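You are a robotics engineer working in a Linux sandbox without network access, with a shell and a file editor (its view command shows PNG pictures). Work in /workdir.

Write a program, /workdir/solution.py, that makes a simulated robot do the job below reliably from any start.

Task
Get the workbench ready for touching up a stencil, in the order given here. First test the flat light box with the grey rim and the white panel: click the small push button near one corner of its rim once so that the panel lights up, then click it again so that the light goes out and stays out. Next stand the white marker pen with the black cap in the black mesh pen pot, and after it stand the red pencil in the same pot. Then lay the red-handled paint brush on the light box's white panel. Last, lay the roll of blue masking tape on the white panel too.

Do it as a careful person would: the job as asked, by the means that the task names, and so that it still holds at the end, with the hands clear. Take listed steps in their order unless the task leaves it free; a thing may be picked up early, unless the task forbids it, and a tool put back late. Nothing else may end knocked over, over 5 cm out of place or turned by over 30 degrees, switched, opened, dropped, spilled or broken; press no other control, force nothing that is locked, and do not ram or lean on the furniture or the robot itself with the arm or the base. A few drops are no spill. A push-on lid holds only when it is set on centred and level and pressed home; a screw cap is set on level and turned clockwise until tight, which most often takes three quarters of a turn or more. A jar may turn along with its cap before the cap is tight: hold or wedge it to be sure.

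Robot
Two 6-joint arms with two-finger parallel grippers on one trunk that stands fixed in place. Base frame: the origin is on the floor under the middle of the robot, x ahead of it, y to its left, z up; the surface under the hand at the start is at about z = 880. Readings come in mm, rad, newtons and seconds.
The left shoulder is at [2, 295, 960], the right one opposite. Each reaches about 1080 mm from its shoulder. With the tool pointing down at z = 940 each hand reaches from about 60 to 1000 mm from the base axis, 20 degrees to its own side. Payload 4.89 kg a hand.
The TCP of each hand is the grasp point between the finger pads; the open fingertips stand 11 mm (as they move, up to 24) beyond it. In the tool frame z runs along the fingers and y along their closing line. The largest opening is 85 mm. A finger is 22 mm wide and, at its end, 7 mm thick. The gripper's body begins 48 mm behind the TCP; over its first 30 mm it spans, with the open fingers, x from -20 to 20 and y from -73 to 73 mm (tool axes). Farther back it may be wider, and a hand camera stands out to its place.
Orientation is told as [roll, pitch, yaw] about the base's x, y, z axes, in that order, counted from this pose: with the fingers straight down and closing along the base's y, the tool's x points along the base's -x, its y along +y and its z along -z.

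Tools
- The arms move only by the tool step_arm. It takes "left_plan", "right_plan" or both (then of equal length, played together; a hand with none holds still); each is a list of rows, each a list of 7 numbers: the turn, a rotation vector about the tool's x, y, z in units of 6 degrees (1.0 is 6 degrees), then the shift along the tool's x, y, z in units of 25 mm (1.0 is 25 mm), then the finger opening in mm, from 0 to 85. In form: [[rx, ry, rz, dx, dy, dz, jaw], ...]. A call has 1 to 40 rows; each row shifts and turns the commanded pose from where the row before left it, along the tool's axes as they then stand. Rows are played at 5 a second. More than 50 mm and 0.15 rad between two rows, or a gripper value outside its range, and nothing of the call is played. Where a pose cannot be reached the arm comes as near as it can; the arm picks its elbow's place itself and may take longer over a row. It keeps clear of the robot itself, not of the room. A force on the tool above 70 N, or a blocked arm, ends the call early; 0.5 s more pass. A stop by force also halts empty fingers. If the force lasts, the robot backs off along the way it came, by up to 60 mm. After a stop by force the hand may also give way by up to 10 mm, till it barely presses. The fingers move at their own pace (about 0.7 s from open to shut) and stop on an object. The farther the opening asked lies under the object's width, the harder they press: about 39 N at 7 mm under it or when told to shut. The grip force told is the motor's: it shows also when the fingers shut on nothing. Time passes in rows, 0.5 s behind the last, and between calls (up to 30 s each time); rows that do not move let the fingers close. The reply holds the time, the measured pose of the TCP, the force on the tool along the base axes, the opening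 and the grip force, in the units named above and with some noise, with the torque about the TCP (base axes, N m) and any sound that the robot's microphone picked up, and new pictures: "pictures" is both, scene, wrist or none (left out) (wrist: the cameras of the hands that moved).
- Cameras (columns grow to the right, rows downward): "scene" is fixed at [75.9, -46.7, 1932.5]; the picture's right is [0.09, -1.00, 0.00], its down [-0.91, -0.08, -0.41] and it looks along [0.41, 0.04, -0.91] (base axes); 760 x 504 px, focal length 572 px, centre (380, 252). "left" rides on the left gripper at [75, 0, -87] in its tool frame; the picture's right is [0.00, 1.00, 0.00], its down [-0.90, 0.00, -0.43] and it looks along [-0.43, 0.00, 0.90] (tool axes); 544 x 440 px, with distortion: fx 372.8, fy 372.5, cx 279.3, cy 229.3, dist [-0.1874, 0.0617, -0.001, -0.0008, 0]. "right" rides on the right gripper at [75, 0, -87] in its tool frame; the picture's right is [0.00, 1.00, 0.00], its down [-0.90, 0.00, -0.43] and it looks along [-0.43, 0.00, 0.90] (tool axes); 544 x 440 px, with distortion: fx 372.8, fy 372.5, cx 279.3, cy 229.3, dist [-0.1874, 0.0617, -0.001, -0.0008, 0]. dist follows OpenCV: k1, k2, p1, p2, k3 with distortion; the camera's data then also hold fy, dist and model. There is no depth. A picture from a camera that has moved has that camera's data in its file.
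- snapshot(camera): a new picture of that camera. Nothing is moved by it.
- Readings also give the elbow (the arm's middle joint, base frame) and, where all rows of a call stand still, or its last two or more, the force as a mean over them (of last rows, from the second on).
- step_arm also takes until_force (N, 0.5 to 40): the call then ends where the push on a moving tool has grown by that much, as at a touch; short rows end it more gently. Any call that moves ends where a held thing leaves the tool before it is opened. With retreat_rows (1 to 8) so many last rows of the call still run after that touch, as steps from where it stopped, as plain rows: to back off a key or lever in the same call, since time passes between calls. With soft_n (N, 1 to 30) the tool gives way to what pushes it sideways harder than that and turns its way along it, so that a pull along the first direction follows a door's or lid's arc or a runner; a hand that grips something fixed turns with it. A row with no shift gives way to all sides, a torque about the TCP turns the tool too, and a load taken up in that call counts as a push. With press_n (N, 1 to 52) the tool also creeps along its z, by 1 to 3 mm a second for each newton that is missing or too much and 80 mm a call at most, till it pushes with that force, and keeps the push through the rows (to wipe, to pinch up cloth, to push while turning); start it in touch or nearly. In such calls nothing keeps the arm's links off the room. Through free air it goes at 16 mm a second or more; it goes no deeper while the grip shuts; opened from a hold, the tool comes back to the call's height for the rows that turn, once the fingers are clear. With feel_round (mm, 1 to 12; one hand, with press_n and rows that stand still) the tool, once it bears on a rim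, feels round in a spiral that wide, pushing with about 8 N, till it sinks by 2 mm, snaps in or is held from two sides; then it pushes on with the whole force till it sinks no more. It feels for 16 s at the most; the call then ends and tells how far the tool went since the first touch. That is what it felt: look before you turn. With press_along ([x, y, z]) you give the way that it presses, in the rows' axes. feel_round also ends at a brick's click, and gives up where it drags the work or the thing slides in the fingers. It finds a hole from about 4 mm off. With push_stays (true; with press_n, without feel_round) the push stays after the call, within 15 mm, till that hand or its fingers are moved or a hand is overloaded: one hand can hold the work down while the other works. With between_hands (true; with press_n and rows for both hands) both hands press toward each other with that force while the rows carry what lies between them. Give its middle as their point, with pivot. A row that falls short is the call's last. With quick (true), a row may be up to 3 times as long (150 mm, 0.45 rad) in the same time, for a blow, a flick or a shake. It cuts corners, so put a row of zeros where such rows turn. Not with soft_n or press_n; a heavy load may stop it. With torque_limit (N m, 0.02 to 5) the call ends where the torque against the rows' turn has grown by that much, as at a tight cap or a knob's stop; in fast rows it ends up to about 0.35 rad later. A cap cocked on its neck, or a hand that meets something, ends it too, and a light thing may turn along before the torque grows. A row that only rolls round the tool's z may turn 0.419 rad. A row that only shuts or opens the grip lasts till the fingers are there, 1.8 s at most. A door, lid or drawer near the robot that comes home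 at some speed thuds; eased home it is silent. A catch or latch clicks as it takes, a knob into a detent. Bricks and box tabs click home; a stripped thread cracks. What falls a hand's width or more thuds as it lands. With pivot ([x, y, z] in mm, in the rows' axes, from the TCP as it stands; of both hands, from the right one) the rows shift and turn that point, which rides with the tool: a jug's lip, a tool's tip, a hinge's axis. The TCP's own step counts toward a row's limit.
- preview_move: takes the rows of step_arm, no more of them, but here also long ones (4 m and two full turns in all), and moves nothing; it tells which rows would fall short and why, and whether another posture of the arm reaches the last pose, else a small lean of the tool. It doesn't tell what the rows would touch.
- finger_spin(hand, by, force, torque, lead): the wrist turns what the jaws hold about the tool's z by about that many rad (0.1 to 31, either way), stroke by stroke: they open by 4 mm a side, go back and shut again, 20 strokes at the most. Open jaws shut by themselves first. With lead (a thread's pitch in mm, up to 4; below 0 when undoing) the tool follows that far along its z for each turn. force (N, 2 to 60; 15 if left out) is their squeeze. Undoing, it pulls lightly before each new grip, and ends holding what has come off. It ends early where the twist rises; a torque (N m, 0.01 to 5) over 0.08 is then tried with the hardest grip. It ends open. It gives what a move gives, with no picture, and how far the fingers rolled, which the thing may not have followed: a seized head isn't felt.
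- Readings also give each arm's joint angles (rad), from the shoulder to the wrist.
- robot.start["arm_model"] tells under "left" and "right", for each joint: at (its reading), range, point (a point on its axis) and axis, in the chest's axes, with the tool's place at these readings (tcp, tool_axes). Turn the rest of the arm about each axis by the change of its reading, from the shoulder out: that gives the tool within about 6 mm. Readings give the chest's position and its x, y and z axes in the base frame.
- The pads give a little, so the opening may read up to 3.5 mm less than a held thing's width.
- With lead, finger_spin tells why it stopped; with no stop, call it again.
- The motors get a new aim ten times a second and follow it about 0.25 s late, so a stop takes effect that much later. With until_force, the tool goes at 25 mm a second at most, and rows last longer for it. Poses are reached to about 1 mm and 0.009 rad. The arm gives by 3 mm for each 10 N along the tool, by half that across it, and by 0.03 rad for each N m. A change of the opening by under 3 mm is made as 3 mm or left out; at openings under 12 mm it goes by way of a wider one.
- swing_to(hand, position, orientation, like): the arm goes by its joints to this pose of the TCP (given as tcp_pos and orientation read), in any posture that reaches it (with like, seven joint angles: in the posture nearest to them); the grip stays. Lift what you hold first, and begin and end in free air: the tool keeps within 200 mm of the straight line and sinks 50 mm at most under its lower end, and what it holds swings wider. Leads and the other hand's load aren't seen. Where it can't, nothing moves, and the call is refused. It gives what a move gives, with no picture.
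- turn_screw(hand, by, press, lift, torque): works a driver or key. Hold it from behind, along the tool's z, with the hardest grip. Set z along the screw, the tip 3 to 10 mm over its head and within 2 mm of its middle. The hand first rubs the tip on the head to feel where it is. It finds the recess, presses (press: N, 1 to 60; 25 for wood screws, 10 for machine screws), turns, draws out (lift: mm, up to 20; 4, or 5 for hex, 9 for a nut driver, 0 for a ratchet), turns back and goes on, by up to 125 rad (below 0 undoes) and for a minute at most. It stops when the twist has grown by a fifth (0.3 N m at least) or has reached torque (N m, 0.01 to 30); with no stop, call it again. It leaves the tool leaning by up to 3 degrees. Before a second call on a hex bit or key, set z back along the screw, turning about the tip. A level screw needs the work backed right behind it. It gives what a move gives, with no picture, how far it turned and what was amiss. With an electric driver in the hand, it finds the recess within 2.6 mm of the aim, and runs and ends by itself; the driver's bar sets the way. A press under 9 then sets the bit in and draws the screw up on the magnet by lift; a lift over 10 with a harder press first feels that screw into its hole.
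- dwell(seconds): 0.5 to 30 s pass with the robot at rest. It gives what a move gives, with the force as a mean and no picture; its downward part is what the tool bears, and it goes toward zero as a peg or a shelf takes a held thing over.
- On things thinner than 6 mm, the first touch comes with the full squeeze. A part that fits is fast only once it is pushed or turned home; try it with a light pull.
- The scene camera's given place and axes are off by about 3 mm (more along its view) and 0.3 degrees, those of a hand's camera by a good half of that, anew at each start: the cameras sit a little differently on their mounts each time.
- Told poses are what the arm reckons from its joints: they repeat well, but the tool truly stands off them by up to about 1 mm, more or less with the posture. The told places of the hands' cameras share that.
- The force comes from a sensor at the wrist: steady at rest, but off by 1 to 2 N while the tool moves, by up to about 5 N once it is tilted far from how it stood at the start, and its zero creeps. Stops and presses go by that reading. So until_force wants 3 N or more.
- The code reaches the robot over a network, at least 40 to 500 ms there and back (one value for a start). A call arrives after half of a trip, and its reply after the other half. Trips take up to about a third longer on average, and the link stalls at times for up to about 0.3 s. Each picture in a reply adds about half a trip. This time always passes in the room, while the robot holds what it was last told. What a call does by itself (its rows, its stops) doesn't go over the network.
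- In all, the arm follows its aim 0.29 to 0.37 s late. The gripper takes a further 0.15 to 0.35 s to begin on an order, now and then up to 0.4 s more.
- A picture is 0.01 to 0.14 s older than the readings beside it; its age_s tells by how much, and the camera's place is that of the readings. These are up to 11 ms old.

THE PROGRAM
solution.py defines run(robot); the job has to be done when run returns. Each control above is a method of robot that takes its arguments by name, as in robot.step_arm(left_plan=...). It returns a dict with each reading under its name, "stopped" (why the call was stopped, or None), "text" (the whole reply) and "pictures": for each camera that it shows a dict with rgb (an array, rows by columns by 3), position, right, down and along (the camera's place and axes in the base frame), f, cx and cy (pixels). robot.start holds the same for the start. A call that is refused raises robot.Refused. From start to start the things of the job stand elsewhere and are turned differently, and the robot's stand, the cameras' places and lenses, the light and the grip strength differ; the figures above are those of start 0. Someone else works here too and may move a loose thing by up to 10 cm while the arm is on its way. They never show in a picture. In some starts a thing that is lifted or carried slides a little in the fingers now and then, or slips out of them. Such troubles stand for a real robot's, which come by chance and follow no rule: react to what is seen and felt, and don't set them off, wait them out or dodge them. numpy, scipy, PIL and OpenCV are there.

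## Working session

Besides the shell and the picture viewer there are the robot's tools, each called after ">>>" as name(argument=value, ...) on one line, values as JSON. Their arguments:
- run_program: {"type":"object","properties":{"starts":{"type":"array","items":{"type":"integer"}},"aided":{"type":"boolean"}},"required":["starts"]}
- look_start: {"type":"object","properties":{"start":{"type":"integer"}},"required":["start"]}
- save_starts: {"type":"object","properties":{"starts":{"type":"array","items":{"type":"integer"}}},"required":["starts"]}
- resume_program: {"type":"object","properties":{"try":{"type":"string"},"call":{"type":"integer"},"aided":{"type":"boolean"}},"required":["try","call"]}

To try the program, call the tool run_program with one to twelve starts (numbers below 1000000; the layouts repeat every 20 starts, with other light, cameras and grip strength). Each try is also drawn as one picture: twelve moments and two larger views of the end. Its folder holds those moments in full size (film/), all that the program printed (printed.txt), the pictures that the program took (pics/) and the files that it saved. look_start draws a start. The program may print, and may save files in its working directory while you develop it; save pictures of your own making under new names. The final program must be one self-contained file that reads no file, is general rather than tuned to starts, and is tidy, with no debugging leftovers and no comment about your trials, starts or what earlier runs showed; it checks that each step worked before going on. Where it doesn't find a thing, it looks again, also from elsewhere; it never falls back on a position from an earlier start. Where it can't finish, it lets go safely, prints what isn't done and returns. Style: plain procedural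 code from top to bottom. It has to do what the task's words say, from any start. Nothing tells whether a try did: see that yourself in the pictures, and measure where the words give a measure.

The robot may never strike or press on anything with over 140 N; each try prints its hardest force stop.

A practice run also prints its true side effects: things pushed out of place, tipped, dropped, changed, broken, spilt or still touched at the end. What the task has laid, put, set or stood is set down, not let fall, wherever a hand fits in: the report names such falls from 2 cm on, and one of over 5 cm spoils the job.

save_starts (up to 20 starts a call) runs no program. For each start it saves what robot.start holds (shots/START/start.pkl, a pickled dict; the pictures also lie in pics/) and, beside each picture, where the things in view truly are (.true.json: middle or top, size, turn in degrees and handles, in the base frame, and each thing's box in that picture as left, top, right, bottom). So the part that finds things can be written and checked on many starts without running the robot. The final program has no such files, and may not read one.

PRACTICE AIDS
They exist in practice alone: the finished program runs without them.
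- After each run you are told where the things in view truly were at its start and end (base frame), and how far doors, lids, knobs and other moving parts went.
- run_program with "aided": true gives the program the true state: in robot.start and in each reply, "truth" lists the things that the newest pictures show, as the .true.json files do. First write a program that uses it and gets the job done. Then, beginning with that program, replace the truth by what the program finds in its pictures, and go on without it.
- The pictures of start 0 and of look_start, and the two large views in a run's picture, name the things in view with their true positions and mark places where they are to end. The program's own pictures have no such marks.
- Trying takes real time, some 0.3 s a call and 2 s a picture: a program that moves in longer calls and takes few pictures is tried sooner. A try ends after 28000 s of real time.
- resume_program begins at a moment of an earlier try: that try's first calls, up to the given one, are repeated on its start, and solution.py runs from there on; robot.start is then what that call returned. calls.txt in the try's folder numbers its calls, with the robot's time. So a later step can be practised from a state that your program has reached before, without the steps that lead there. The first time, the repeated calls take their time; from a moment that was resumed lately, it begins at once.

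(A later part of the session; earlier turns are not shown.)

View /workdir/dev/m0.png

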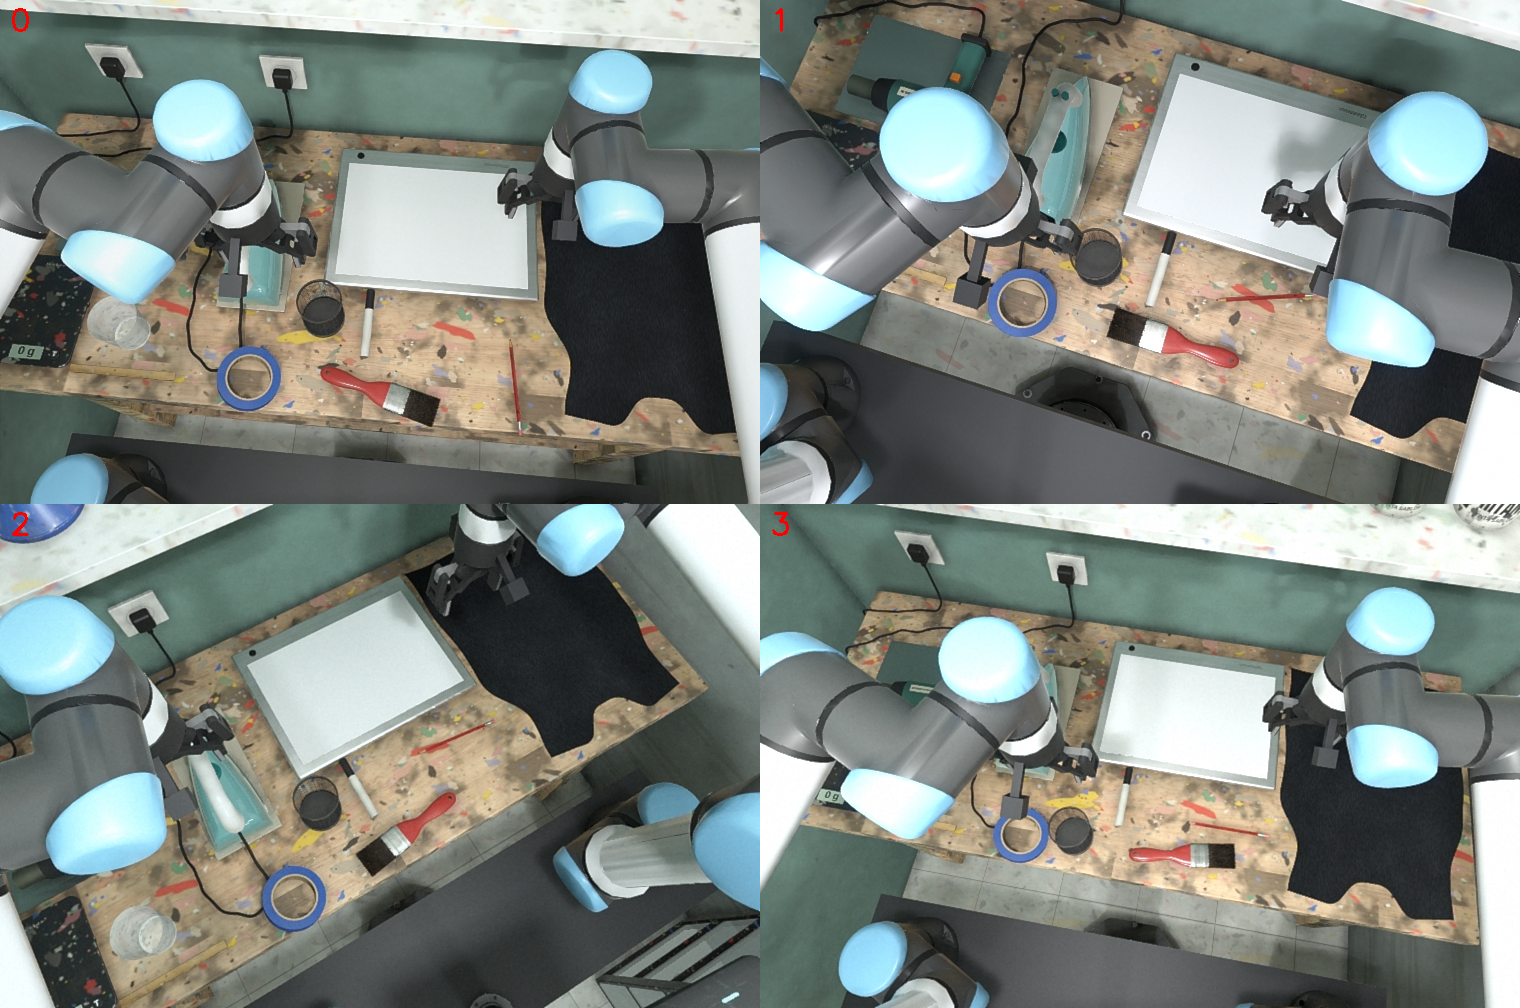

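View /workdir/dev/m1.png

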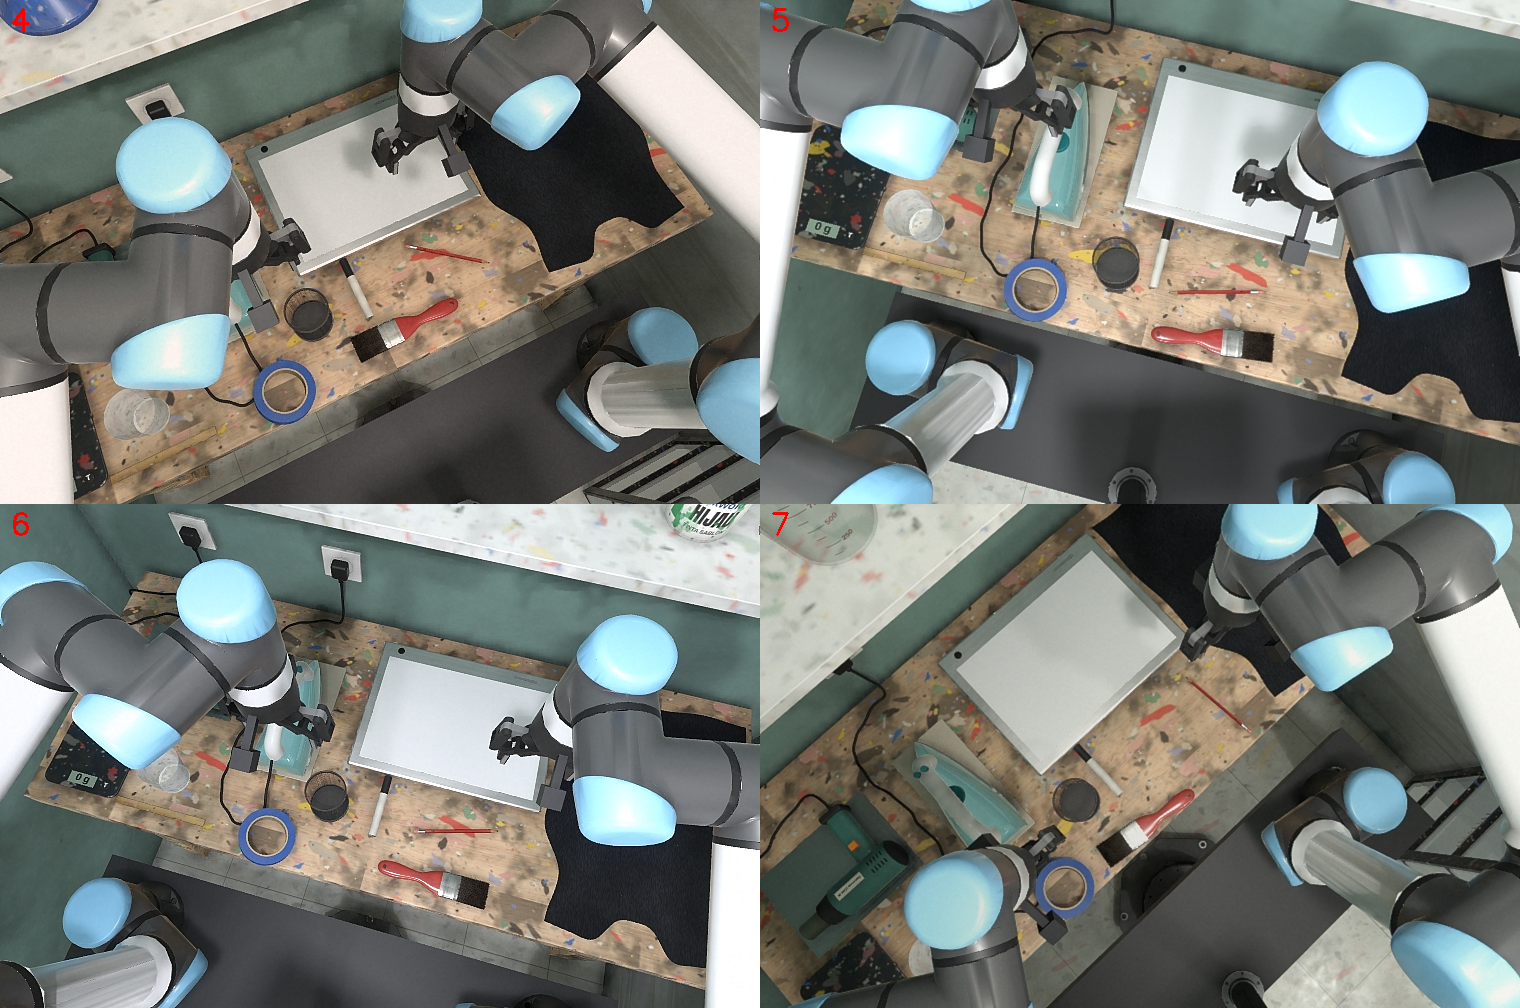

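View /workdir/dev/m2.png

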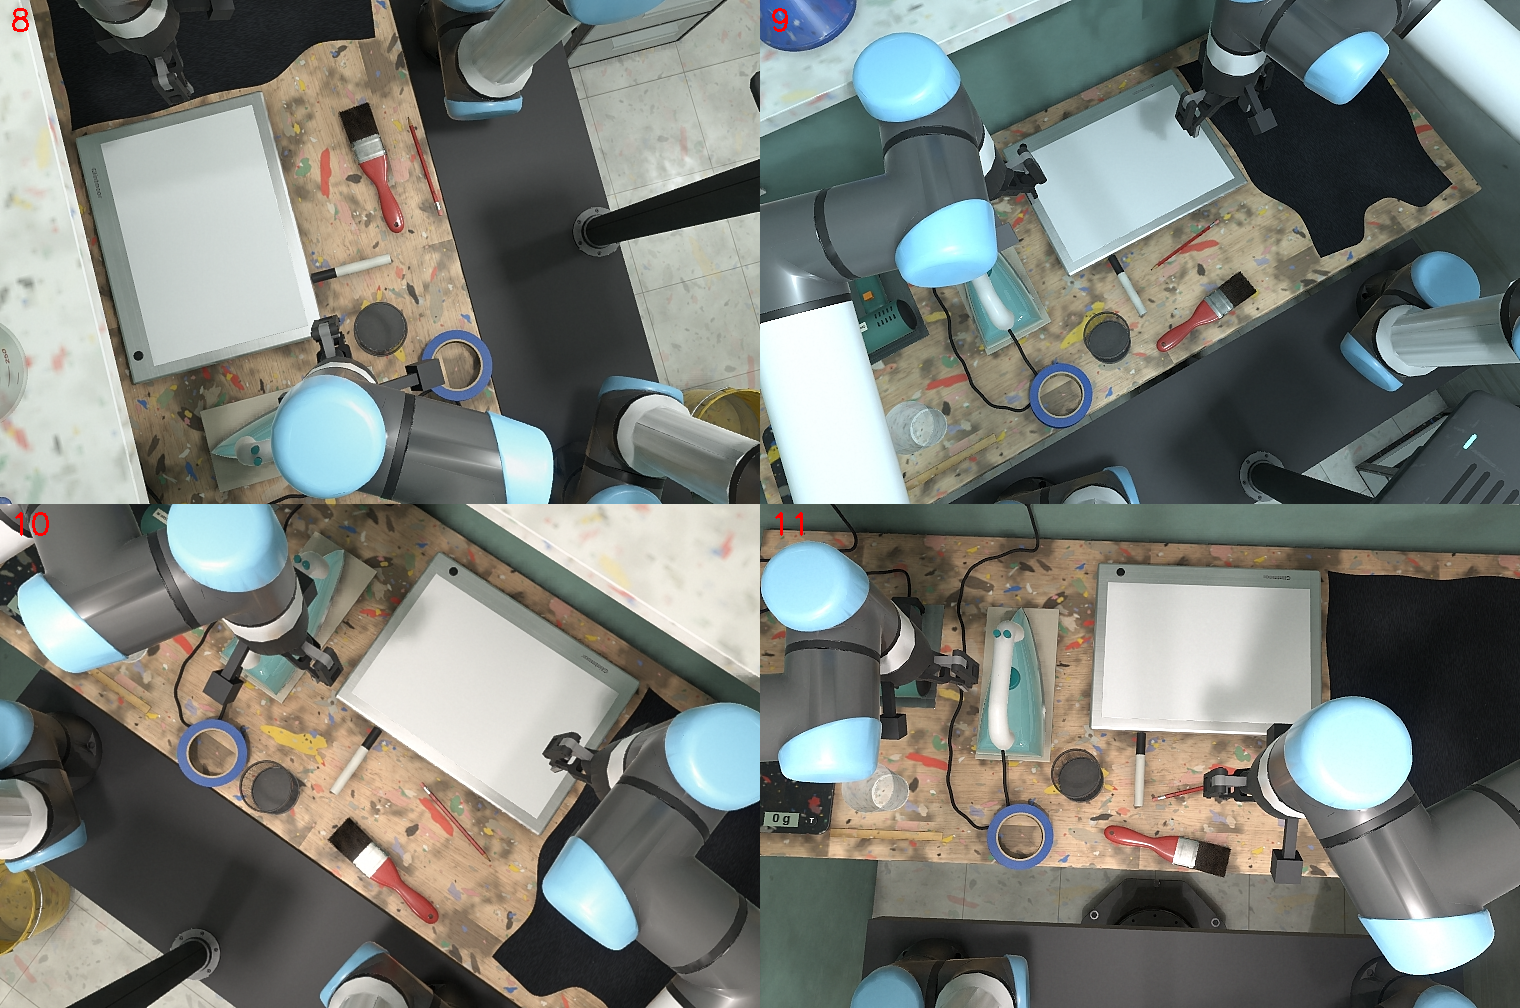

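View /workdir/dev/m3.png

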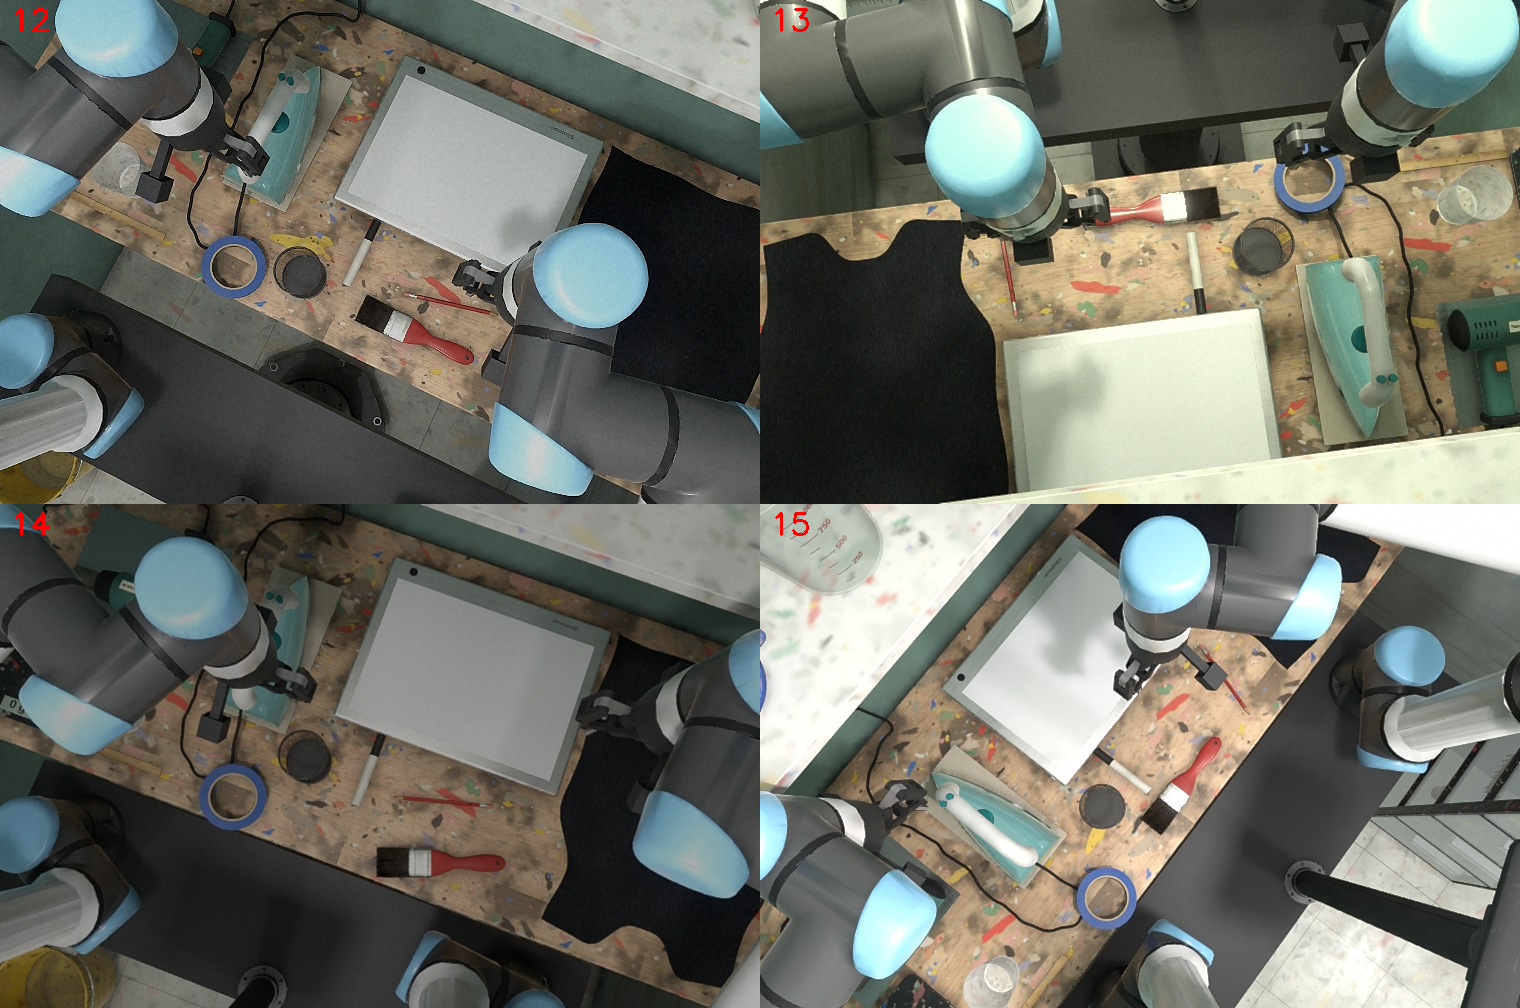

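View /workdir/dev/m4.png

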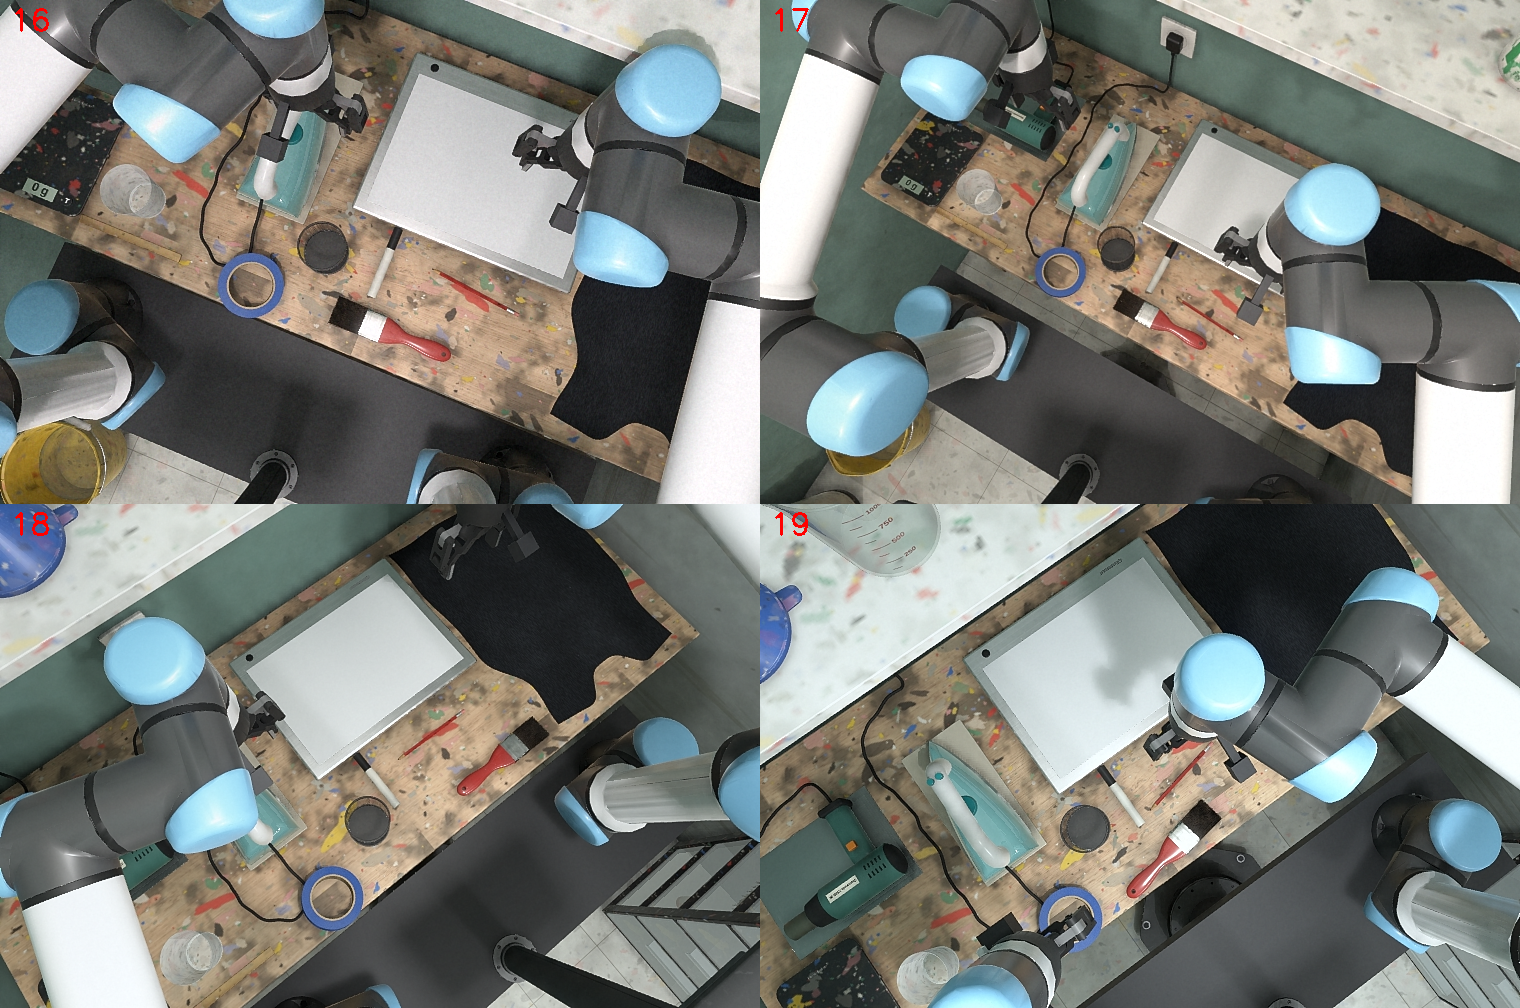

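```bash
cd /workdir; cat > dev/shelf.py <<'E'
import pickle,cv2,numpy as np,json
def load(s): return pickle.load(open(f'shots/{s}/start.pkl','rb'))
def truth(s):
    T={}
    for c in ['scene','left','right']:
        for t in json.load(open(f'shots/{s}/pics/000_{c}.true.json'))['things']: T[t['name']]=t
    return T
def ray(c,u,v): return c['along']+c['right']*(u-c['cx'])/c['f']+c['down']*(v-c['cy'])/c['f']
obs={0:[(0,11),(760,57)],13:[(265,503),(759,427)],19:[(0,276),(365,0)],7:[(0,229),(275,0)],8:[(38,0),(150,503)],15:[(0,272),(275,0)],12:[(435,0),(759,125)],4:[(0,118),(335,0)]}
A=[];b=[]
for s,pts in obs.items():
    c=load(s)['pictures']['scene']; off=np.array(truth(s)['light box power button']['centre'])-[770,55,902]
    n=np.cross(ray(c,*pts[0]),ray(c,*pts[1])); n/=np.linalg.norm(n)
    p=c['position']-off
    print(s,n.round(3),p)
    A.append([n[0],n[2]]);b.append(n[0]*p[0]+n[2]*p[2])
A=np.array(A);b=np.array(b)
x=np.linalg.lstsq(A,b,rcond=None)[0];print(x,A@x-b)
def on(s,u,v,z):
    c=load(s)['pictures']['scene']; off=np.array(truth(s)['light box power button']['centre'])-[770,55,902]
    r=ray(c,u,v);return (c['position']+r*(z-c['position'][2])/r[2]-off).round()
print('table back',on(0,62,114,880),on(0,400,134,880),on(11,400,41,880))
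print('table front',on(0,100,396,880),on(0,600,440,880),on(11,400,367,880))
for s in range(20):
    T=truth(s); off=np.array(T['light box power button']['centre'])-[770,55,902]
    for n,t in T.items():
        if n in('funnel','measuring jug','tub of green ink','iron plug','mixing cup','heat gun') and s in(2,3,8,11): print(s,n,np.array(t['centre'])-off,t.get('size'),t.get('foot_top_z'))
E
python3 dev/shelf.py
```

```text
0 [-0.704 -0.004 -0.71 ] [  75.9  -46.7 1932.5]
13 [0.979 0.017 0.201] [ 500.8  -96.1 1976.8]
19 [-0.909 -0.046 -0.414] [3.4740e+02 9.0000e-01 1.9883e+03]
7 [-0.856  0.019 -0.517] [ 276.4    8.8 1963.4]
8 [ 0.932 -0.014  0.362] [ 363.5   55.3 2026.9]
15 [-0.86   0.074 -0.505] [ 308.    65.3 1947.8]
12 [-0.842 -0.035 -0.538] [ 257.2 -102.8 1938.5]
4 [-0.722  0.014 -0.692] [ 118.8   81.1 1906.9]
[ 618.98238881 1390.72465923] [ 2.68503934 -1.89655601  0.46672527  2.98215267  8.05134536 14.18351183
 -9.87234176 -4.29009374]
table back [835. 743. 880.] [846. -26. 880.] [840. -17. 880.]
table front [224. 476. 880.] [ 225. -422.  880.] [225. -35. 880.]
2 funnel [ 725.  210. 1492.] [135.0, 115.0, 125.0] [1430.0, 1555.0]
2 mixing cup [345. 450. 928.] [86.0, 84.0, 95.0] [880.0, 975.0]
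3 tub of green ink [ 725. -320. 1471.] [88.0, 88.0, 82.0] [1430.0, 1512.0]
8 funnel [ 725.  210. 1492.] [135.0, 115.0, 125.0] [1430.0, 1555.0]
8 measuring jug [ 725.   20. 1502.] [173.0, 120.0, 145.0] [1430.0, 1575.0]
11 mixing cup [345. 450. 928.] [86.0, 84.0, 95.0] [880.0, 975.0]
11 heat gun [606. 507. 911.] [227.0, 184.0, 68.0] [869.0, 953.0]
11 iron plug [ 838.  210. 1060.] [36.0, 40.0, 43.0] [1040.0, 1080.0]
```

```bash
cd /workdir; cat > dev/base0.py <<'E'
import numpy as np, cv2, pickle
from scipy.spatial.transform import Rotation as Rot
DOWN = np.diag([-1.0, 1.0, -1.0]); UP=np.array([0,0,1.0])
SIDE={"left":1,"right":-1}
S={}
def turn(v): return Rot.from_rotvec(v).as_matrix()
def pose(hand):
    r=S['now']; return np.array(r[hand+'_tcp_pos'],float), Rot.from_euler('xyz',r[hand+'_orientation']).as_matrix()@DOWN
def compose(tilt,spin): return turn([tilt[0],tilt[1],0])@turn([0,0,spin])@DOWN
def split(R):
    ax=np.cross(-UP,R[:,2]); s=np.linalg.norm(ax)
    tilt=ax*(np.arctan2(s,-R[2,2])/s) if s>1e-9 else np.zeros(3)
    M=turn(-tilt)@R@DOWN
    return tilt[:2], np.arctan2(M[1,0],M[0,0])
def solve(hand,p,R):
    side=SIDE[hand]; base=np.array([60,420*side,960.]); z=R[:,2]
    W=p-242*z; d=W-base; r=np.hypot(d[0],d[1])
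    if r<140: return None
    pan=np.arctan2(d[1],d[0])+side*np.arcsin(134/r)
    e=np.array([np.cos(pan),np.sin(pan),0]); l=np.array([-e[1],e[0],0])
    n=np.cross(z,l); n/=np.linalg.norm(n)
    w=d-100*n; a,b=w@e,w[2]
    c=(a*a+b*b-425**2-392**2)/(2*425*392)
    if abs(c)>1: return None
    q3=np.arccos(c); q2=np.arctan2(a,b)-np.arctan2(392*np.sin(q3),425+392*c)
    q4=q2+q3+np.pi/2-np.arctan2(n@e,n[2]); q5=np.arccos(-side*z@l)
    q6=-side*np.arctan2(np.cross(-n,R[:,0])@z,-n@R[:,0])
    return np.array([-side*pan,q2,q3,q4,q5,q6])
def unwrapped(hand,p,R):
    t,s=split(R); q=solve(hand,p,R)
    want=-SIDE[hand]*(q[0]-q[5])
    return t,s+2*np.pi*np.round((want-s)/(2*np.pi))
def path(hand,p0,R0,p1,R1,step=35,ang=0.11):
    t0,s0=unwrapped(hand,p0,R0); t1,s1=unwrapped(hand,p1,R1)
    n=int(max(1,np.ceil(np.linalg.norm(p1-p0)/step),np.ceil(np.hypot(np.linalg.norm(t1-t0),s1-s0)/ang)))
    return [(p0+(p1-p0)*k/n,compose(t0+(t1-t0)*k/n,s0+(s1-s0)*k/n)) for k in range(1,n+1)]
def rows(p,R,poses,jaw):
    out=[]
    for p1,R1 in poses:
        out.append([*map(float,Rot.from_matrix(R.T@R1).as_rotvec()/np.radians(6)),*map(float,R.T@(p1-p)/25),float(jaw)]); p,R=p1,R1
    return out
def move(hand,p,R,jaw=None,step=35,**kw):
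    if jaw is not None: S['jaw'][hand]=jaw
    p=np.array(p,float); p0,R0=pose(hand)
    rs=rows(p0,R0,path(hand,p0,R0,p,R,step),S['jaw'][hand])
    for i in range(0,len(rs),40):
        S['now']=S['robot'].step_arm(**{hand+'_plan':rs[i:i+40]},**kw)
        if S['now']['stopped']: break
    p1,R1=pose(hand)
    print('move',hand,p.round(1),'err',(p1-p).round(1),np.degrees(Rot.from_matrix(R1@R.T).magnitude()).round(2),'F',S['now'][hand+'_wrist_force'],'open',S['now'][hand+'_opening'],S['now'][hand+'_grasp_force'],'stop',S['now']['stopped'],'t',S['now']['time'])
    return S['now']
def snap(c):
    r=S['robot'].snapshot(camera=c); return r
def begin(robot):
    S.update(robot=robot,now=robot.start,jaw={'left':85,'right':85})
E
cat dev/base0.py > solution.py; cat >> solution.py <<'E'
def run(robot):
    begin(robot)
    T={t['name']:t for t in robot.start['truth']} if isinstance(robot.start['truth'],list) else robot.start['truth']
    print(type(robot.start['truth']),list(T))
    for h in SIDE:
        p,R=pose(h); print(solve(h,p,R).round(3),S['now'][h+'_joint angles'])
        move(h,[300,480*SIDE[h],1180],DOWN)
        print(solve(h,*pose(h)).round(3),S['now'][h+'_joint angles'])
    r=snap('scene'); print(r.keys()); print(r['text'])
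    b=np.array(T['light box power button']['centre'])
    tp=np.array(T['masking tape']['centre'])
    h='left'
    move(h,[tp[0]-20,tp[1],1060],DOWN); snap(h)
    move(h,[tp[0]-20,tp[1],980],DOWN); snap(h)
    move(h,[tp[0]-20,tp[1],1080],DOWN)
    move(h,[450,b[1],1080],DOWN)
    move(h,[b[0]-60,b[1],1020],DOWN); snap(h)
    move(h,[b[0],b[1],960],DOWN,jaw=0); snap(h)
    move(h,[b[0],b[1],935],DOWN); snap(h)
    for k in range(2):
        for z in np.arange(930,920,-1.0):
            r=move(h,[b[0],b[1],z],DOWN)
            print('   ',[l for l in r['text'].split('\n') if 'sound' in l or 'hear' in l])
            if r[h+'_wrist_force'][2]>15: break
        print(r['text']); print(r.keys())
        move(h,[b[0],b[1],960],DOWN); snap(h); snap('scene')
    move(h,[450,b[1],1080],DOWN)
    move(h,[300,480,1180],DOWN)
    h='right'
    move(h,[330,-180,1050],DOWN); snap(h)
    for jaw in (0,10,20,30,45,60,85):
        move(h,[390,-130,925],DOWN,jaw=jaw); robot.dwell(seconds=1)
        r=move(h,[390,-130,885],DOWN,step=1,until_force=4)
        r=robot.dwell(seconds=0.5); print('touch',jaw,r['right_opening'],r['right_tcp_pos'],r['right_wrist_force'])
    print(S['now']['text'])
    move(h,[350,-20,1020],DOWN); snap(h)
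    move(h,[280,-20,1020],DOWN); snap(h)
E
```

```text
(no output)
```

>>> run_program(starts=[0], aided=true)

```text
start 0: the program ran to its end; ended at 124 s after 77 calls; force stops 0; side effects: none; picture: runs/002_start0/film.png
truly, at the start (base frame, mm): light box power button middle [770.0, 55.0, 902.0], slid to -0.0 (shut 0.0, open 2.0); black marker middle [398.0, 5.0, 888.0], turned 90.0 degrees; pen pot middle [408.0, 91.0, 929.0], turned 87.0 degrees; pencil middle [306.0, -275.0, 884.0], turned 6.0 degrees; paint brush middle [273.0, -28.0, 888.0], turned -105.0 degrees; light box top top [621.0, -110.0, 902.0], turned 90.0 degrees; masking tape middle [274.0, 208.0, 906.0], turned 73.0 degrees; light box middle [630.0, -110.0, 891.0], turned 90.0 degrees; iron heat dial middle [540.0, 235.0, 967.0], turned to 0.0 degrees (shut 0.0, open 270.0); marker cap middle [448.0, 5.0, 888.0], turned 90.0 degrees; iron middle [555.0, 235.0, 964.0], turned 180.0 degrees; spare black shirt panel middle [529.0, -535.0, 880.0], its own corners [[793.0, -736.0, 880.0], [798.0, -338.0, 880.0], [264.0, -363.0, 880.0], [264.0, -700.0, 880.0]], 100% lying open; ceramic iron rest middle [555.0, 235.0, 884.0], turned 90.0 degrees; iron cord middle [570.0, 295.0, 901.0]
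truly, at the end (base frame, mm): light box power button middle [770.0, 55.0, 902.0], slid to -0.0 (shut 0.0, open 2.0); black marker middle [398.0, 5.0, 888.0], turned 90.0 degrees; pen pot middle [408.0, 91.0, 929.0], turned 87.0 degrees; pencil middle [306.0, -275.0, 884.0], turned 6.0 degrees; paint brush middle [273.0, -28.0, 888.0], turned -105.0 degrees; light box top top [621.0, -110.0, 902.0], turned 90.0 degrees; masking tape middle [274.0, 208.0, 906.0], turned 73.0 degrees; marker cap middle [448.0, 5.0, 888.0], turned 90.0 degrees; mixing cup middle [345.0, 450.0, 928.0], turned 90.0 degrees; kitchen scale tare button middle [289.0, 575.0, 899.0], slid to -0.0 (shut 0.0, open 2.0); stirring stick middle [270.0, 450.0, 882.0], turned 90.0 degrees; kitchen scale middle [375.0, 630.0, 889.0], turned -90.0 degrees; iron heat dial middle [540.0, 235.0, 967.0], turned to 0.0 degrees (shut 0.0, open 270.0); heat gun middle [606.0, 506.0, 911.0], turned 90.0 degrees; iron middle [555.0, 235.0, 964.0], turned 180.0 degrees; light box middle [630.0, -110.0, 891.0], turned 90.0 degrees
truly, parts that move: light box power button slides from 0 (shut) to 2 (open) mm: -0 at the start, -0 to 2 on the way, -0 at the end; iron heat dial turns from 0 (shut) to 270 (open) degrees: 0 at the start, 0 to 0 on the way, 0 at the end; kitchen scale tare button slides from 0 (shut) to 2 (open) mm: -0 at the start, -0 to -0 on the way, -0 at the end; heat gun switch slides from 0 (shut) to 12 (open) mm: -0 at the start, -0 to -0 on the way, -0 at the end
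86.7
touch 30 30.0 [389.4, -130.1, 903.4] [0.0, 0.0, 1.0]
move right [ 390. -130.  925.] err [-0.1 -0.3  0. ] 0.23 F [-0.1, -0.3, 0.7] open 44.9 0.1 stop None t 89.3
move right [ 390. -130.  885.] err [ 0.   0.3 16.6] 0.23 F [-0.8, -0.8, 2.2] open 44.9 0.0 stop stopped in row 26 (right hand): the force on the tool changed by as much as was asked; the commanded pose now lies on the row's line, as far along as the tool got t 96.7
touch 45 44.9 [390.0, -129.7, 901.6] [-0.9, -0.6, 1.6]
move right [ 390. -130.  925.] err [ 0.1  0.3 -0.1] 0.31 F [-0.2, -0.8, 0.4] open 60.0 0.0 stop None t 99.2
move right [ 390. -130.  885.] err [-0.1 -0.3 13.7] 0.23 F [-0.1, -1.2, 1.3] open 60.0 0.3 stop stopped in row 30 (right hand): the force on the tool changed by as much as was asked; the commanded pose now lies on the row's line, as far along as the tool got t 107.4
touch 60 60.0 [389.9, -130.3, 898.7] [-0.2, -1.0, 1.3]
move right [ 390. -130.  925.] err [ 0.2  0.  -0.4] 0.31 F [-0.1, -1.0, 1.1] open 84.8 0.1 stop None t 110.1
move right [ 390. -130.  885.] err [0.2 0.1 5.8] 0.17 F [-0.3, -0.7, 1.8] open 85.2 0.3 stop stopped in row 37 (right hand): the force on the tool changed by as much as was asked; the commanded pose now lies on the row's line, as far along as the tool got t 119.7
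touch 85 85.2 [390.1, -129.9, 890.8] [-0.3, -1.0, 1.8]
time: 119.7
left_tcp_pos: [299.9, 479.8, 1180.5]
left_orientation: [-0.002, -0.002, 0.0]
left_wrist_force: [-0.3, 0.0, -0.6]
left_wrist_torque: [-0.01, -0.04, -0.01]
left_opening: 0.0
left_grasp_force: 30.0
left_joint angles: [-0.82, -0.667, 0.0, 1.904, 1.236, 1.569, -0.82]
left_elbow: [-114.1, 222.9, 1293.9]
right_tcp_pos: [390.2, -129.9, 890.8]
right_orientation: [0.0, -0.003, 0.0]
right_wrist_force: [-0.3, -0.7, 1.8]
right_wrist_torque: [0.1, -0.03, 0.0]
right_opening: 85.2
right_grasp_force: 0.3
right_joint angles: [0.412, 0.042, 0.0, 2.227, 2.272, 1.573, 0.412]
right_elbow: [74.0, -406.0, 1385.2]
right joints allow a turn about the tool's z of: [2.618, -3.316]
chest position: [-0.3, -0.1, 960.0]
chest axes: [[1.0, 0.0, 0.0], [0.0, 1.0, 0.0], [0.0, 0.0, 1.0]]
stopped in row 37 (right hand): the force on the tool changed by as much as was asked; the commanded pose now lies on the row's line, as far along as the tool got
move right [ 350.  -20. 1020.] err [ 0.2  0.3 -0.2] 0.33 F [-0.3, -1.0, 1.2] open 84.8 0.1 stop None t 122.5
move right [ 280.  -20. 1020.] err [ 0.  -0.3  0.1] 0.21 F [-0.5, -0.9, 1.2] open 84.8 0.1 stop None t 124.0
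```

```bash
cd /workdir; ls runs/002_start0 runs/002_start0/pics | head -60; cut -c1-220 runs/002_start0/printed.txt | head -130
```

```text
runs/002_start0:
calls.txt
film
film.png
pics
printed.txt
solution.py

runs/002_start0/pics:
000_left.json
000_left.png
000_right.json
000_right.png
000_scene.json
000_scene.png
004_scene.json
004_scene.png
006_left.json
006_left.png
008_left.json
008_left.png
013_left.json
013_left.png
016_left.json
016_left.png
018_left.json
018_left.png
032_left.json
032_left.png
033_scene.json
033_scene.png
046_left.json
046_left.png
047_scene.json
047_scene.png
052_right.json
052_right.png
090_right.json
090_right.png
092_right.json
092_right.png
<class 'list'> ['light box power button', 'black marker', 'pen pot', 'pencil', 'paint brush', 'light box top', 'masking tape', 'light box', 'iron heat dial', 'marker cap', 'iron', 'spare black shirt panel', 'ceramic iron
[ 0.434 -0.171  1.419  1.248  1.571  0.434] [0.435, -0.169, 0.0, 1.417, 1.248, 1.571, 0.435]
move left [ 300.  480. 1180.] err [-0.1 -0.2  0.4] 0.26 F [0.1, -0.1, 0.1] open 85.2 0.0 stop None t 2.9
[-0.822 -0.667  1.903  1.235  1.567 -0.822] [-0.822, -0.667, 0.0, 1.904, 1.236, 1.567, -0.824]
[ 0.076 -0.087  1.534  1.445  1.571  0.076] [0.077, -0.087, 0.0, 1.534, 1.445, 1.571, 0.075]
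move right [ 300. -480. 1180.] err [ 0.5  1.1 -0.5] 0.21 F [-0.2, -0.1, 0.8] open 85.2 0.0 stop None t 5.4
[-0.816 -0.667  1.906  1.239  1.567 -0.816] [-0.817, -0.667, 0.0, 1.906, 1.237, 1.567, -0.817]
dict_keys(['stopped', 'text', 'taken', 'truth', 'pictures'])
taken
move left [ 254.  208. 1060.] err [ 0.  -0.2 -1. ] 0.08 F [0.0, 0.0, 0.2] open 85.2 0.1 stop None t 8.2
move left [254. 208. 980.] err [ 0.4  0.1 -0.1] 0.06 F [0.0, 0.3, 0.2] open 85.2 0.1 stop None t 9.6
move left [ 254.  208. 1080.] err [-0.5  0.1  0.7] 0.11 F [-0.3, -0.3, -0.6] open 85.2 0.1 stop None t 11.1
move left [ 450.   55. 1080.] err [ 0.2  0.4 -0.1] 0.08 F [-0.2, 0.3, -0.1] open 85.2 0.0 stop None t 13.3
move left [ 710.   55. 1020.] err [ 0.9 -0.6  0.2] 0.06 F [0.0, 0.7, 0.1] open 85.2 0.0 stop None t 15.6
move left [770.  55. 960.] err [ 0.2  0.6 -0.6] 0.29 F [-0.3, 0.0, 0.1] open 0.0 29.8 stop None t 17.2
move left [770.  55. 935.] err [-0.1 -0.6  0.4] 0.24 F [0.0, 0.3, -0.2] open 0.0 29.9 stop None t 18.4
move left [770.  55. 930.] err [-0.4 -0.5  0.5] 0.24 F [0.1, -0.3, -0.1] open 0.0 30.1 stop None t 19.4
    []
move left [770.  55. 929.] err [0.2 0.7 0.1] 0.31 F [0.1, 0.2, 0.2] open 0.0 29.9 stop None t 20.3
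    []
move left [770.  55. 928.] err [ 0.4 -0.6 -0.5] 0.31 F [0.2, 0.3, 0.3] open 0.0 29.5 stop None t 21.2
    []
move left [770.  55. 927.] err [-0.4  0.1  0.7] 0.44 F [0.4, -0.1, -0.5] open 0.0 29.6 stop None t 22.1
    []
move left [770.  55. 926.] err [-0.1  0.3  0.1] 0.21 F [-0.4, -0.2, 1.4] open 0.0 29.1 stop None t 23.0
    []
move left [770.  55. 925.] err [0.  0.3 0.6] 0.21 F [0.3, -0.2, 2.0] open 0.0 28.7 stop None t 23.9
    ['heard: click']
move left [770.  55. 924.] err [-0.1  0.1  0.6] 0.32 F [-1.5, 1.9, 4.0] open 0.0 28.6 stop None t 24.8
    []
move left [770.  55. 923.] err [0.1 0.1 1.5] 0.37 F [-0.8, 0.5, 6.4] open 0.0 29.3 stop None t 25.7
    []
move left [770.  55. 922.] err [ 0.  -0.1  2.4] 0.26 F [-2.2, 0.8, 11.4] open 0.0 28.5 stop None t 26.6
    []
move left [770.  55. 921.] err [-0.1 -0.1  3.3] 0.16 F [-3.6, 1.3, 16.9] open 0.0 29.0 stop None t 27.5
    []
time: 27.5
left_tcp_pos: [769.9, 54.9, 924.3]
left_orientation: [0.002, -0.002, 0.0]
left_wrist_force: [-3.6, 1.3, 16.9]
left_wrist_torque: [0.04, 0.01, 0.02]
left_opening: 0.0
left_grasp_force: 29.0
left_joint angles: [0.307, 0.803, 0.0, 0.998, 1.801, 1.574, 0.307]
left_elbow: [348.9, 320.9, 1255.0]
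right_tcp_pos: [300.1, -479.2, 1179.8]
right_orientation: [0.0, 0.0, 0.0]
right_wrist_force: [-0.4, -0.8, 0.8]
right_wrist_torque: [0.12, -0.05, 0.01]
right_opening: 85.2
right_grasp_force: 0.0
right_joint angles: [-0.813, -0.665, 0.0, 1.904, 1.239, 1.571, -0.813]
right_elbow: [-114.9, -224.9, 1295.1]
left joints allow a turn about the tool's z of: [3.316, -2.618]
chest position: [-0.7, -0.1, 960.0]
chest axes: [[1.0, 0.0, 0.0005], [0.0, 1.0, 0.0], [-0.0005, 0.0, 1.0]]
dict_keys(['stopped', 'text', 'time', 'left_tcp_pos', 'left_orientation', 'left_wrist_force', 'left_wrist_torque', 'left_opening', 'left_grasp_force', 'left_joint angles', 'left_elbow', 'right_tcp_pos', 'right_orientatio
move left [770.  55. 960.] err [ 0.3 -0.1 -9.2] 0.26 F [0.2, 0.1, 0.2] open 0.0 30.2 stop None t 28.6
move left [770.  55. 930.] err [-0.3  0.1  0.7] 0.31 F [0.1, -0.2, 0.4] open 0.0 29.8 stop None t 29.8
    []
move left [770.  55. 929.] err [-0.4  0.2 -0.6] 0.31 F [0.0, -0.4, 0.4] open 0.0 29.8 stop None t 30.7
    []
move left [770.  55. 928.] err [0.6 0.1 0.6] 0.44 F [0.3, 0.2, -0.1] open 0.0 30.2 stop None t 31.6
    []
move left [770.  55. 927.] err [-0.1 -1.1 -0.4] 0.21 F [0.3, -0.1, -0.3] open 0.0 29.8 stop None t 32.5
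    []
move left [770.  55. 926.] err [-0.3  0.   0.3] 0.21 F [-0.3, -1.0, 1.4] open 0.0 28.6 stop None t 33.4
    []
move left [770.  55. 925.] err [0.3 0.9 0.7] 0.4 F [-0.6, -0.2, 1.9] open 0.0 28.9 stop None t 34.2
    ['heard: click']
move left [770.  55. 924.] err [0.3 0.4 0.4] 0.29 F [-0.4, 2.3, 4.1] open 0.0 28.9 stop None t 35.1
    []
move left [770.  55. 923.] err [0.2 0.5 1.4] 0.26 F [0.7, 3.5, 5.7] open 0.0 29.1 stop None t 36.1
    []
move left [770.  55. 922.] err [0.2 0.2 2.3] 0.16 F [0.5, 4.8, 9.6] open 0.0 28.7 stop None t 37.0
    []
move left [770.  55. 921.] err [0.2 0.2 3.2] 0.21 F [-0.8, 5.9, 14.7] open 0.0 28.5 stop None t 37.9
    []
time: 37.9
left_tcp_pos: [770.2, 55.2, 924.2]
left_orientation: [0.003, -0.001, 0.002]
left_wrist_force: [-0.8, 5.9, 14.7]
left_wrist_torque: [0.11, 0.04, 0.0]
left_opening: 0.0
left_grasp_force: 28.5
left_joint angles: [0.307, 0.803, 0.0, 0.997, 1.801, 1.574, 0.309]
left_elbow: [349.1, 321.2, 1255.1]
right_tcp_pos: [300.2, -479.1, 1179.8]
right_orientation: [0.0, 0.0, 0.0]
right_wrist_force: [-0.3, -1.5, 0.6]
right_wrist_torque: [0.18, -0.03, 0.01]
right_opening: 85.2
right_grasp_force: 0.1
right_joint angles: [-0.813, -0.665, 0.0, 1.904, 1.239, 1.571, -0.813]
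right_elbow: [-114.9, -224.9, 1295.1]
left joints allow a turn about the tool's z of: [3.316, -2.618]
chest position: [-0.7, -0.0, 960.0]
chest axes: [[1.0, 0.0, 0.0004], [0.0, 1.0, -0.0001], [-0.0004, 0.0001, 1.0]]
dict_keys(['stopped', 'text', 'time', 'left_tcp_pos', 'left_orientation', 'left_wrist_force', 'left_wrist_torque', 'left_opening', 'left_grasp_force', 'left_joint angles', 'left_elbow', 'right_tcp_pos', 'right_orientatio
move left [770.  55. 960.] err [-0.7 -1.4 -8.9] 0.33 F [-0.2, -0.1, -0.5] open 0.0 30.1 stop None t 39.0
move left [ 450.   55. 1080.] err [-0.8  2.7 -0.6] 0.44 F [0.0, 0.3, -0.1] open 0.0 29.9 stop None t 42.1
move left [ 300.  480. 1180.] err [-0.4 -0.4  0.4] 0.38 F [0.2, 0.2, -0.2] open 0.0 30.0 stop None t 45.6
move right [ 330. -180. 1050.] err [ 0.  -0.7 -0.3] 0.11 F [-1.0, -0.7, 0.9] open 85.2 0.0 stop None t 49.1
move right [ 390. -130.  925.] err [ 0.  -0.7  0. ] 0.11 F [0.1, 0.0, 0.9] open 0.0 21.3 stop None t 51.0
move right [ 390. -130.  885.] err [ 0.1 -0.8 18.5] 0.11 F [-0.6, -0.4, 1.4] open 0.0 21.2 stop stopped in row 24 (right hand): the force on the tool changed by as much as was asked; the commanded pose now lies on the ro
touch 0 0.0 [390.2, -130.8, 903.5] [-0.5, -0.5, 1.2]
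move right [ 390. -130.  925.] err [0.2 0.4 0.4] 0.17 F [-0.8, -1.1, 0.6] open 10.0 0.1 stop None t 60.6
move right [ 390. -130.  885.] err [ 0.1  0.2 18.8] 0.11 F [-0.4, 0.1, 1.1] open 10.0 0.1 stop stopped in row 23 (right hand): the force on the tool changed by as much as was asked; the commanded pose now lies on the row
touch 10 10.0 [390.2, -129.8, 903.9] [-0.5, 0.2, 0.8]
move right [ 390. -130.  925.] err [ 0.3 -0.5  0.3] 0.23 F [-0.7, 0.0, 0.3] open 19.9 0.0 stop None t 70.0
move right [ 390. -130.  885.] err [ 0.6 -0.2 18.9] 0.23 F [0.3, -0.8, 1.3] open 19.9 0.2 stop stopped in row 24 (right hand): the force on the tool changed by as much as was asked; the commanded pose now lies on the row
touch 20 19.9 [390.6, -130.1, 903.9] [0.1, -0.3, 1.2]
move right [ 390. -130.  925.] err [-0.9 -0.4  0.2] 0.31 F [-0.7, 0.1, 0.6] open 30.0 0.1 stop None t 79.7
move right [ 390. -130.  885.] err [-0.6 -0.1 18.4] 0.29 F [-0.4, 0.1, 1.2] open 30.0 0.1 stop stopped in row 24 (right hand): the force on the tool changed by as much as was asked; the commanded pose now lies on the row
touch 30 30.0 [389.4, -130.1, 903.4] [0.0, 0.0, 1.0]
move right [ 390. -130.  925.] err [-0.1 -0.3  0. ] 0.23 F [-0.1, -0.3, 0.7] open 44.9 0.1 stop None t 89.3
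move right [ 390. -130.  885.] err [ 0.   0.3 16.6] 0.23 F [-0.8, -0.8, 2.2] open 44.9 0.0 stop stopped in row 26 (right hand): the force on the tool changed by as much as was asked; the commanded pose now lies on the ro
touch 45 44.9 [390.0, -129.7, 901.6] [-0.9, -0.6, 1.6]
move right [ 390. -130.  925.] err [ 0.1  0.3 -0.1] 0.31 F [-0.2, -0.8, 0.4] open 60.0 0.0 stop None t 99.2
move right [ 390. -130.  885.] err [-0.1 -0.3 13.7] 0.23 F [-0.1, -1.2, 1.3] open 60.0 0.3 stop stopped in row 30 (right hand): the force on the tool changed by as much as was asked; the commanded pose now lies on the ro
touch 60 60.0 [389.9, -130.3, 898.7] [-0.2, -1.0, 1.3]
move right [ 390. -130.  925.] err [ 0.2  0.  -0.4] 0.31 F [-0.1, -1.0, 1.1] open 84.8 0.1 stop None t 110.1
move right [ 390. -130.  885.] err [0.2 0.1 5.8] 0.17 F [-0.3, -0.7, 1.8] open 85.2 0.3 stop stopped in row 37 (right hand): the force on the tool changed by as much as was asked; the commanded pose now lies on the row's
touch 85 85.2 [390.1, -129.9, 890.8] [-0.3, -1.0, 1.8]
time: 119.7
left_tcp_pos: [299.9, 479.8, 1180.5]
left_orientation: [-0.002, -0.002, 0.0]
left_wrist_force: [-0.3, 0.0, -0.6]
left_wrist_torque: [-0.01, -0.04, -0.01]
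left_opening: 0.0
```

```bash
cd /workdir; cat > dev/sheet.py <<'E'
import sys,cv2,numpy as np,glob,os
out,cols,scale=sys.argv[1],int(sys.argv[2]),float(sys.argv[3])
fs=sys.argv[4:]
ims=[cv2.imread(f) for f in fs]
H=max(i.shape[0] for i in ims);W=max(i.shape[1] for i in ims)
t=[]
for f,i in zip(fs,ims):
    c=np.zeros((H,W,3),np.uint8);c[:i.shape[0],:i.shape[1]]=i
    c=cv2.resize(c,None,fx=scale,fy=scale,interpolation=cv2.INTER_AREA if scale<1 else cv2.INTER_CUBIC)
    p=f.split('/'); cv2.putText(c,(p[-3] if len(p)>2 else '')+' '+p[-1][:-4],(4,14),0,0.45,(0,255,255),1);t.append(c)
while len(t)%cols:t.append(np.zeros_like(t[0]))
cv2.imwrite(out,np.vstack([np.hstack(t[i:i+cols]) for i in range(0,len(t),cols)]))
E
P=runs/002_start0/pics; python3 dev/sheet.py dev/s.png 3 1 $P/006_left.png $P/008_left.png $P/013_left.png $P/016_left.png $P/032_left.png $P/046_left.png $P/052_right.png $P/090_right.png $P/092_right.png;  python3 dev/sheet.py dev/s2.png 2 1 $P/004_scene.png $P/033_scene.png
```

```text
(no output)
```

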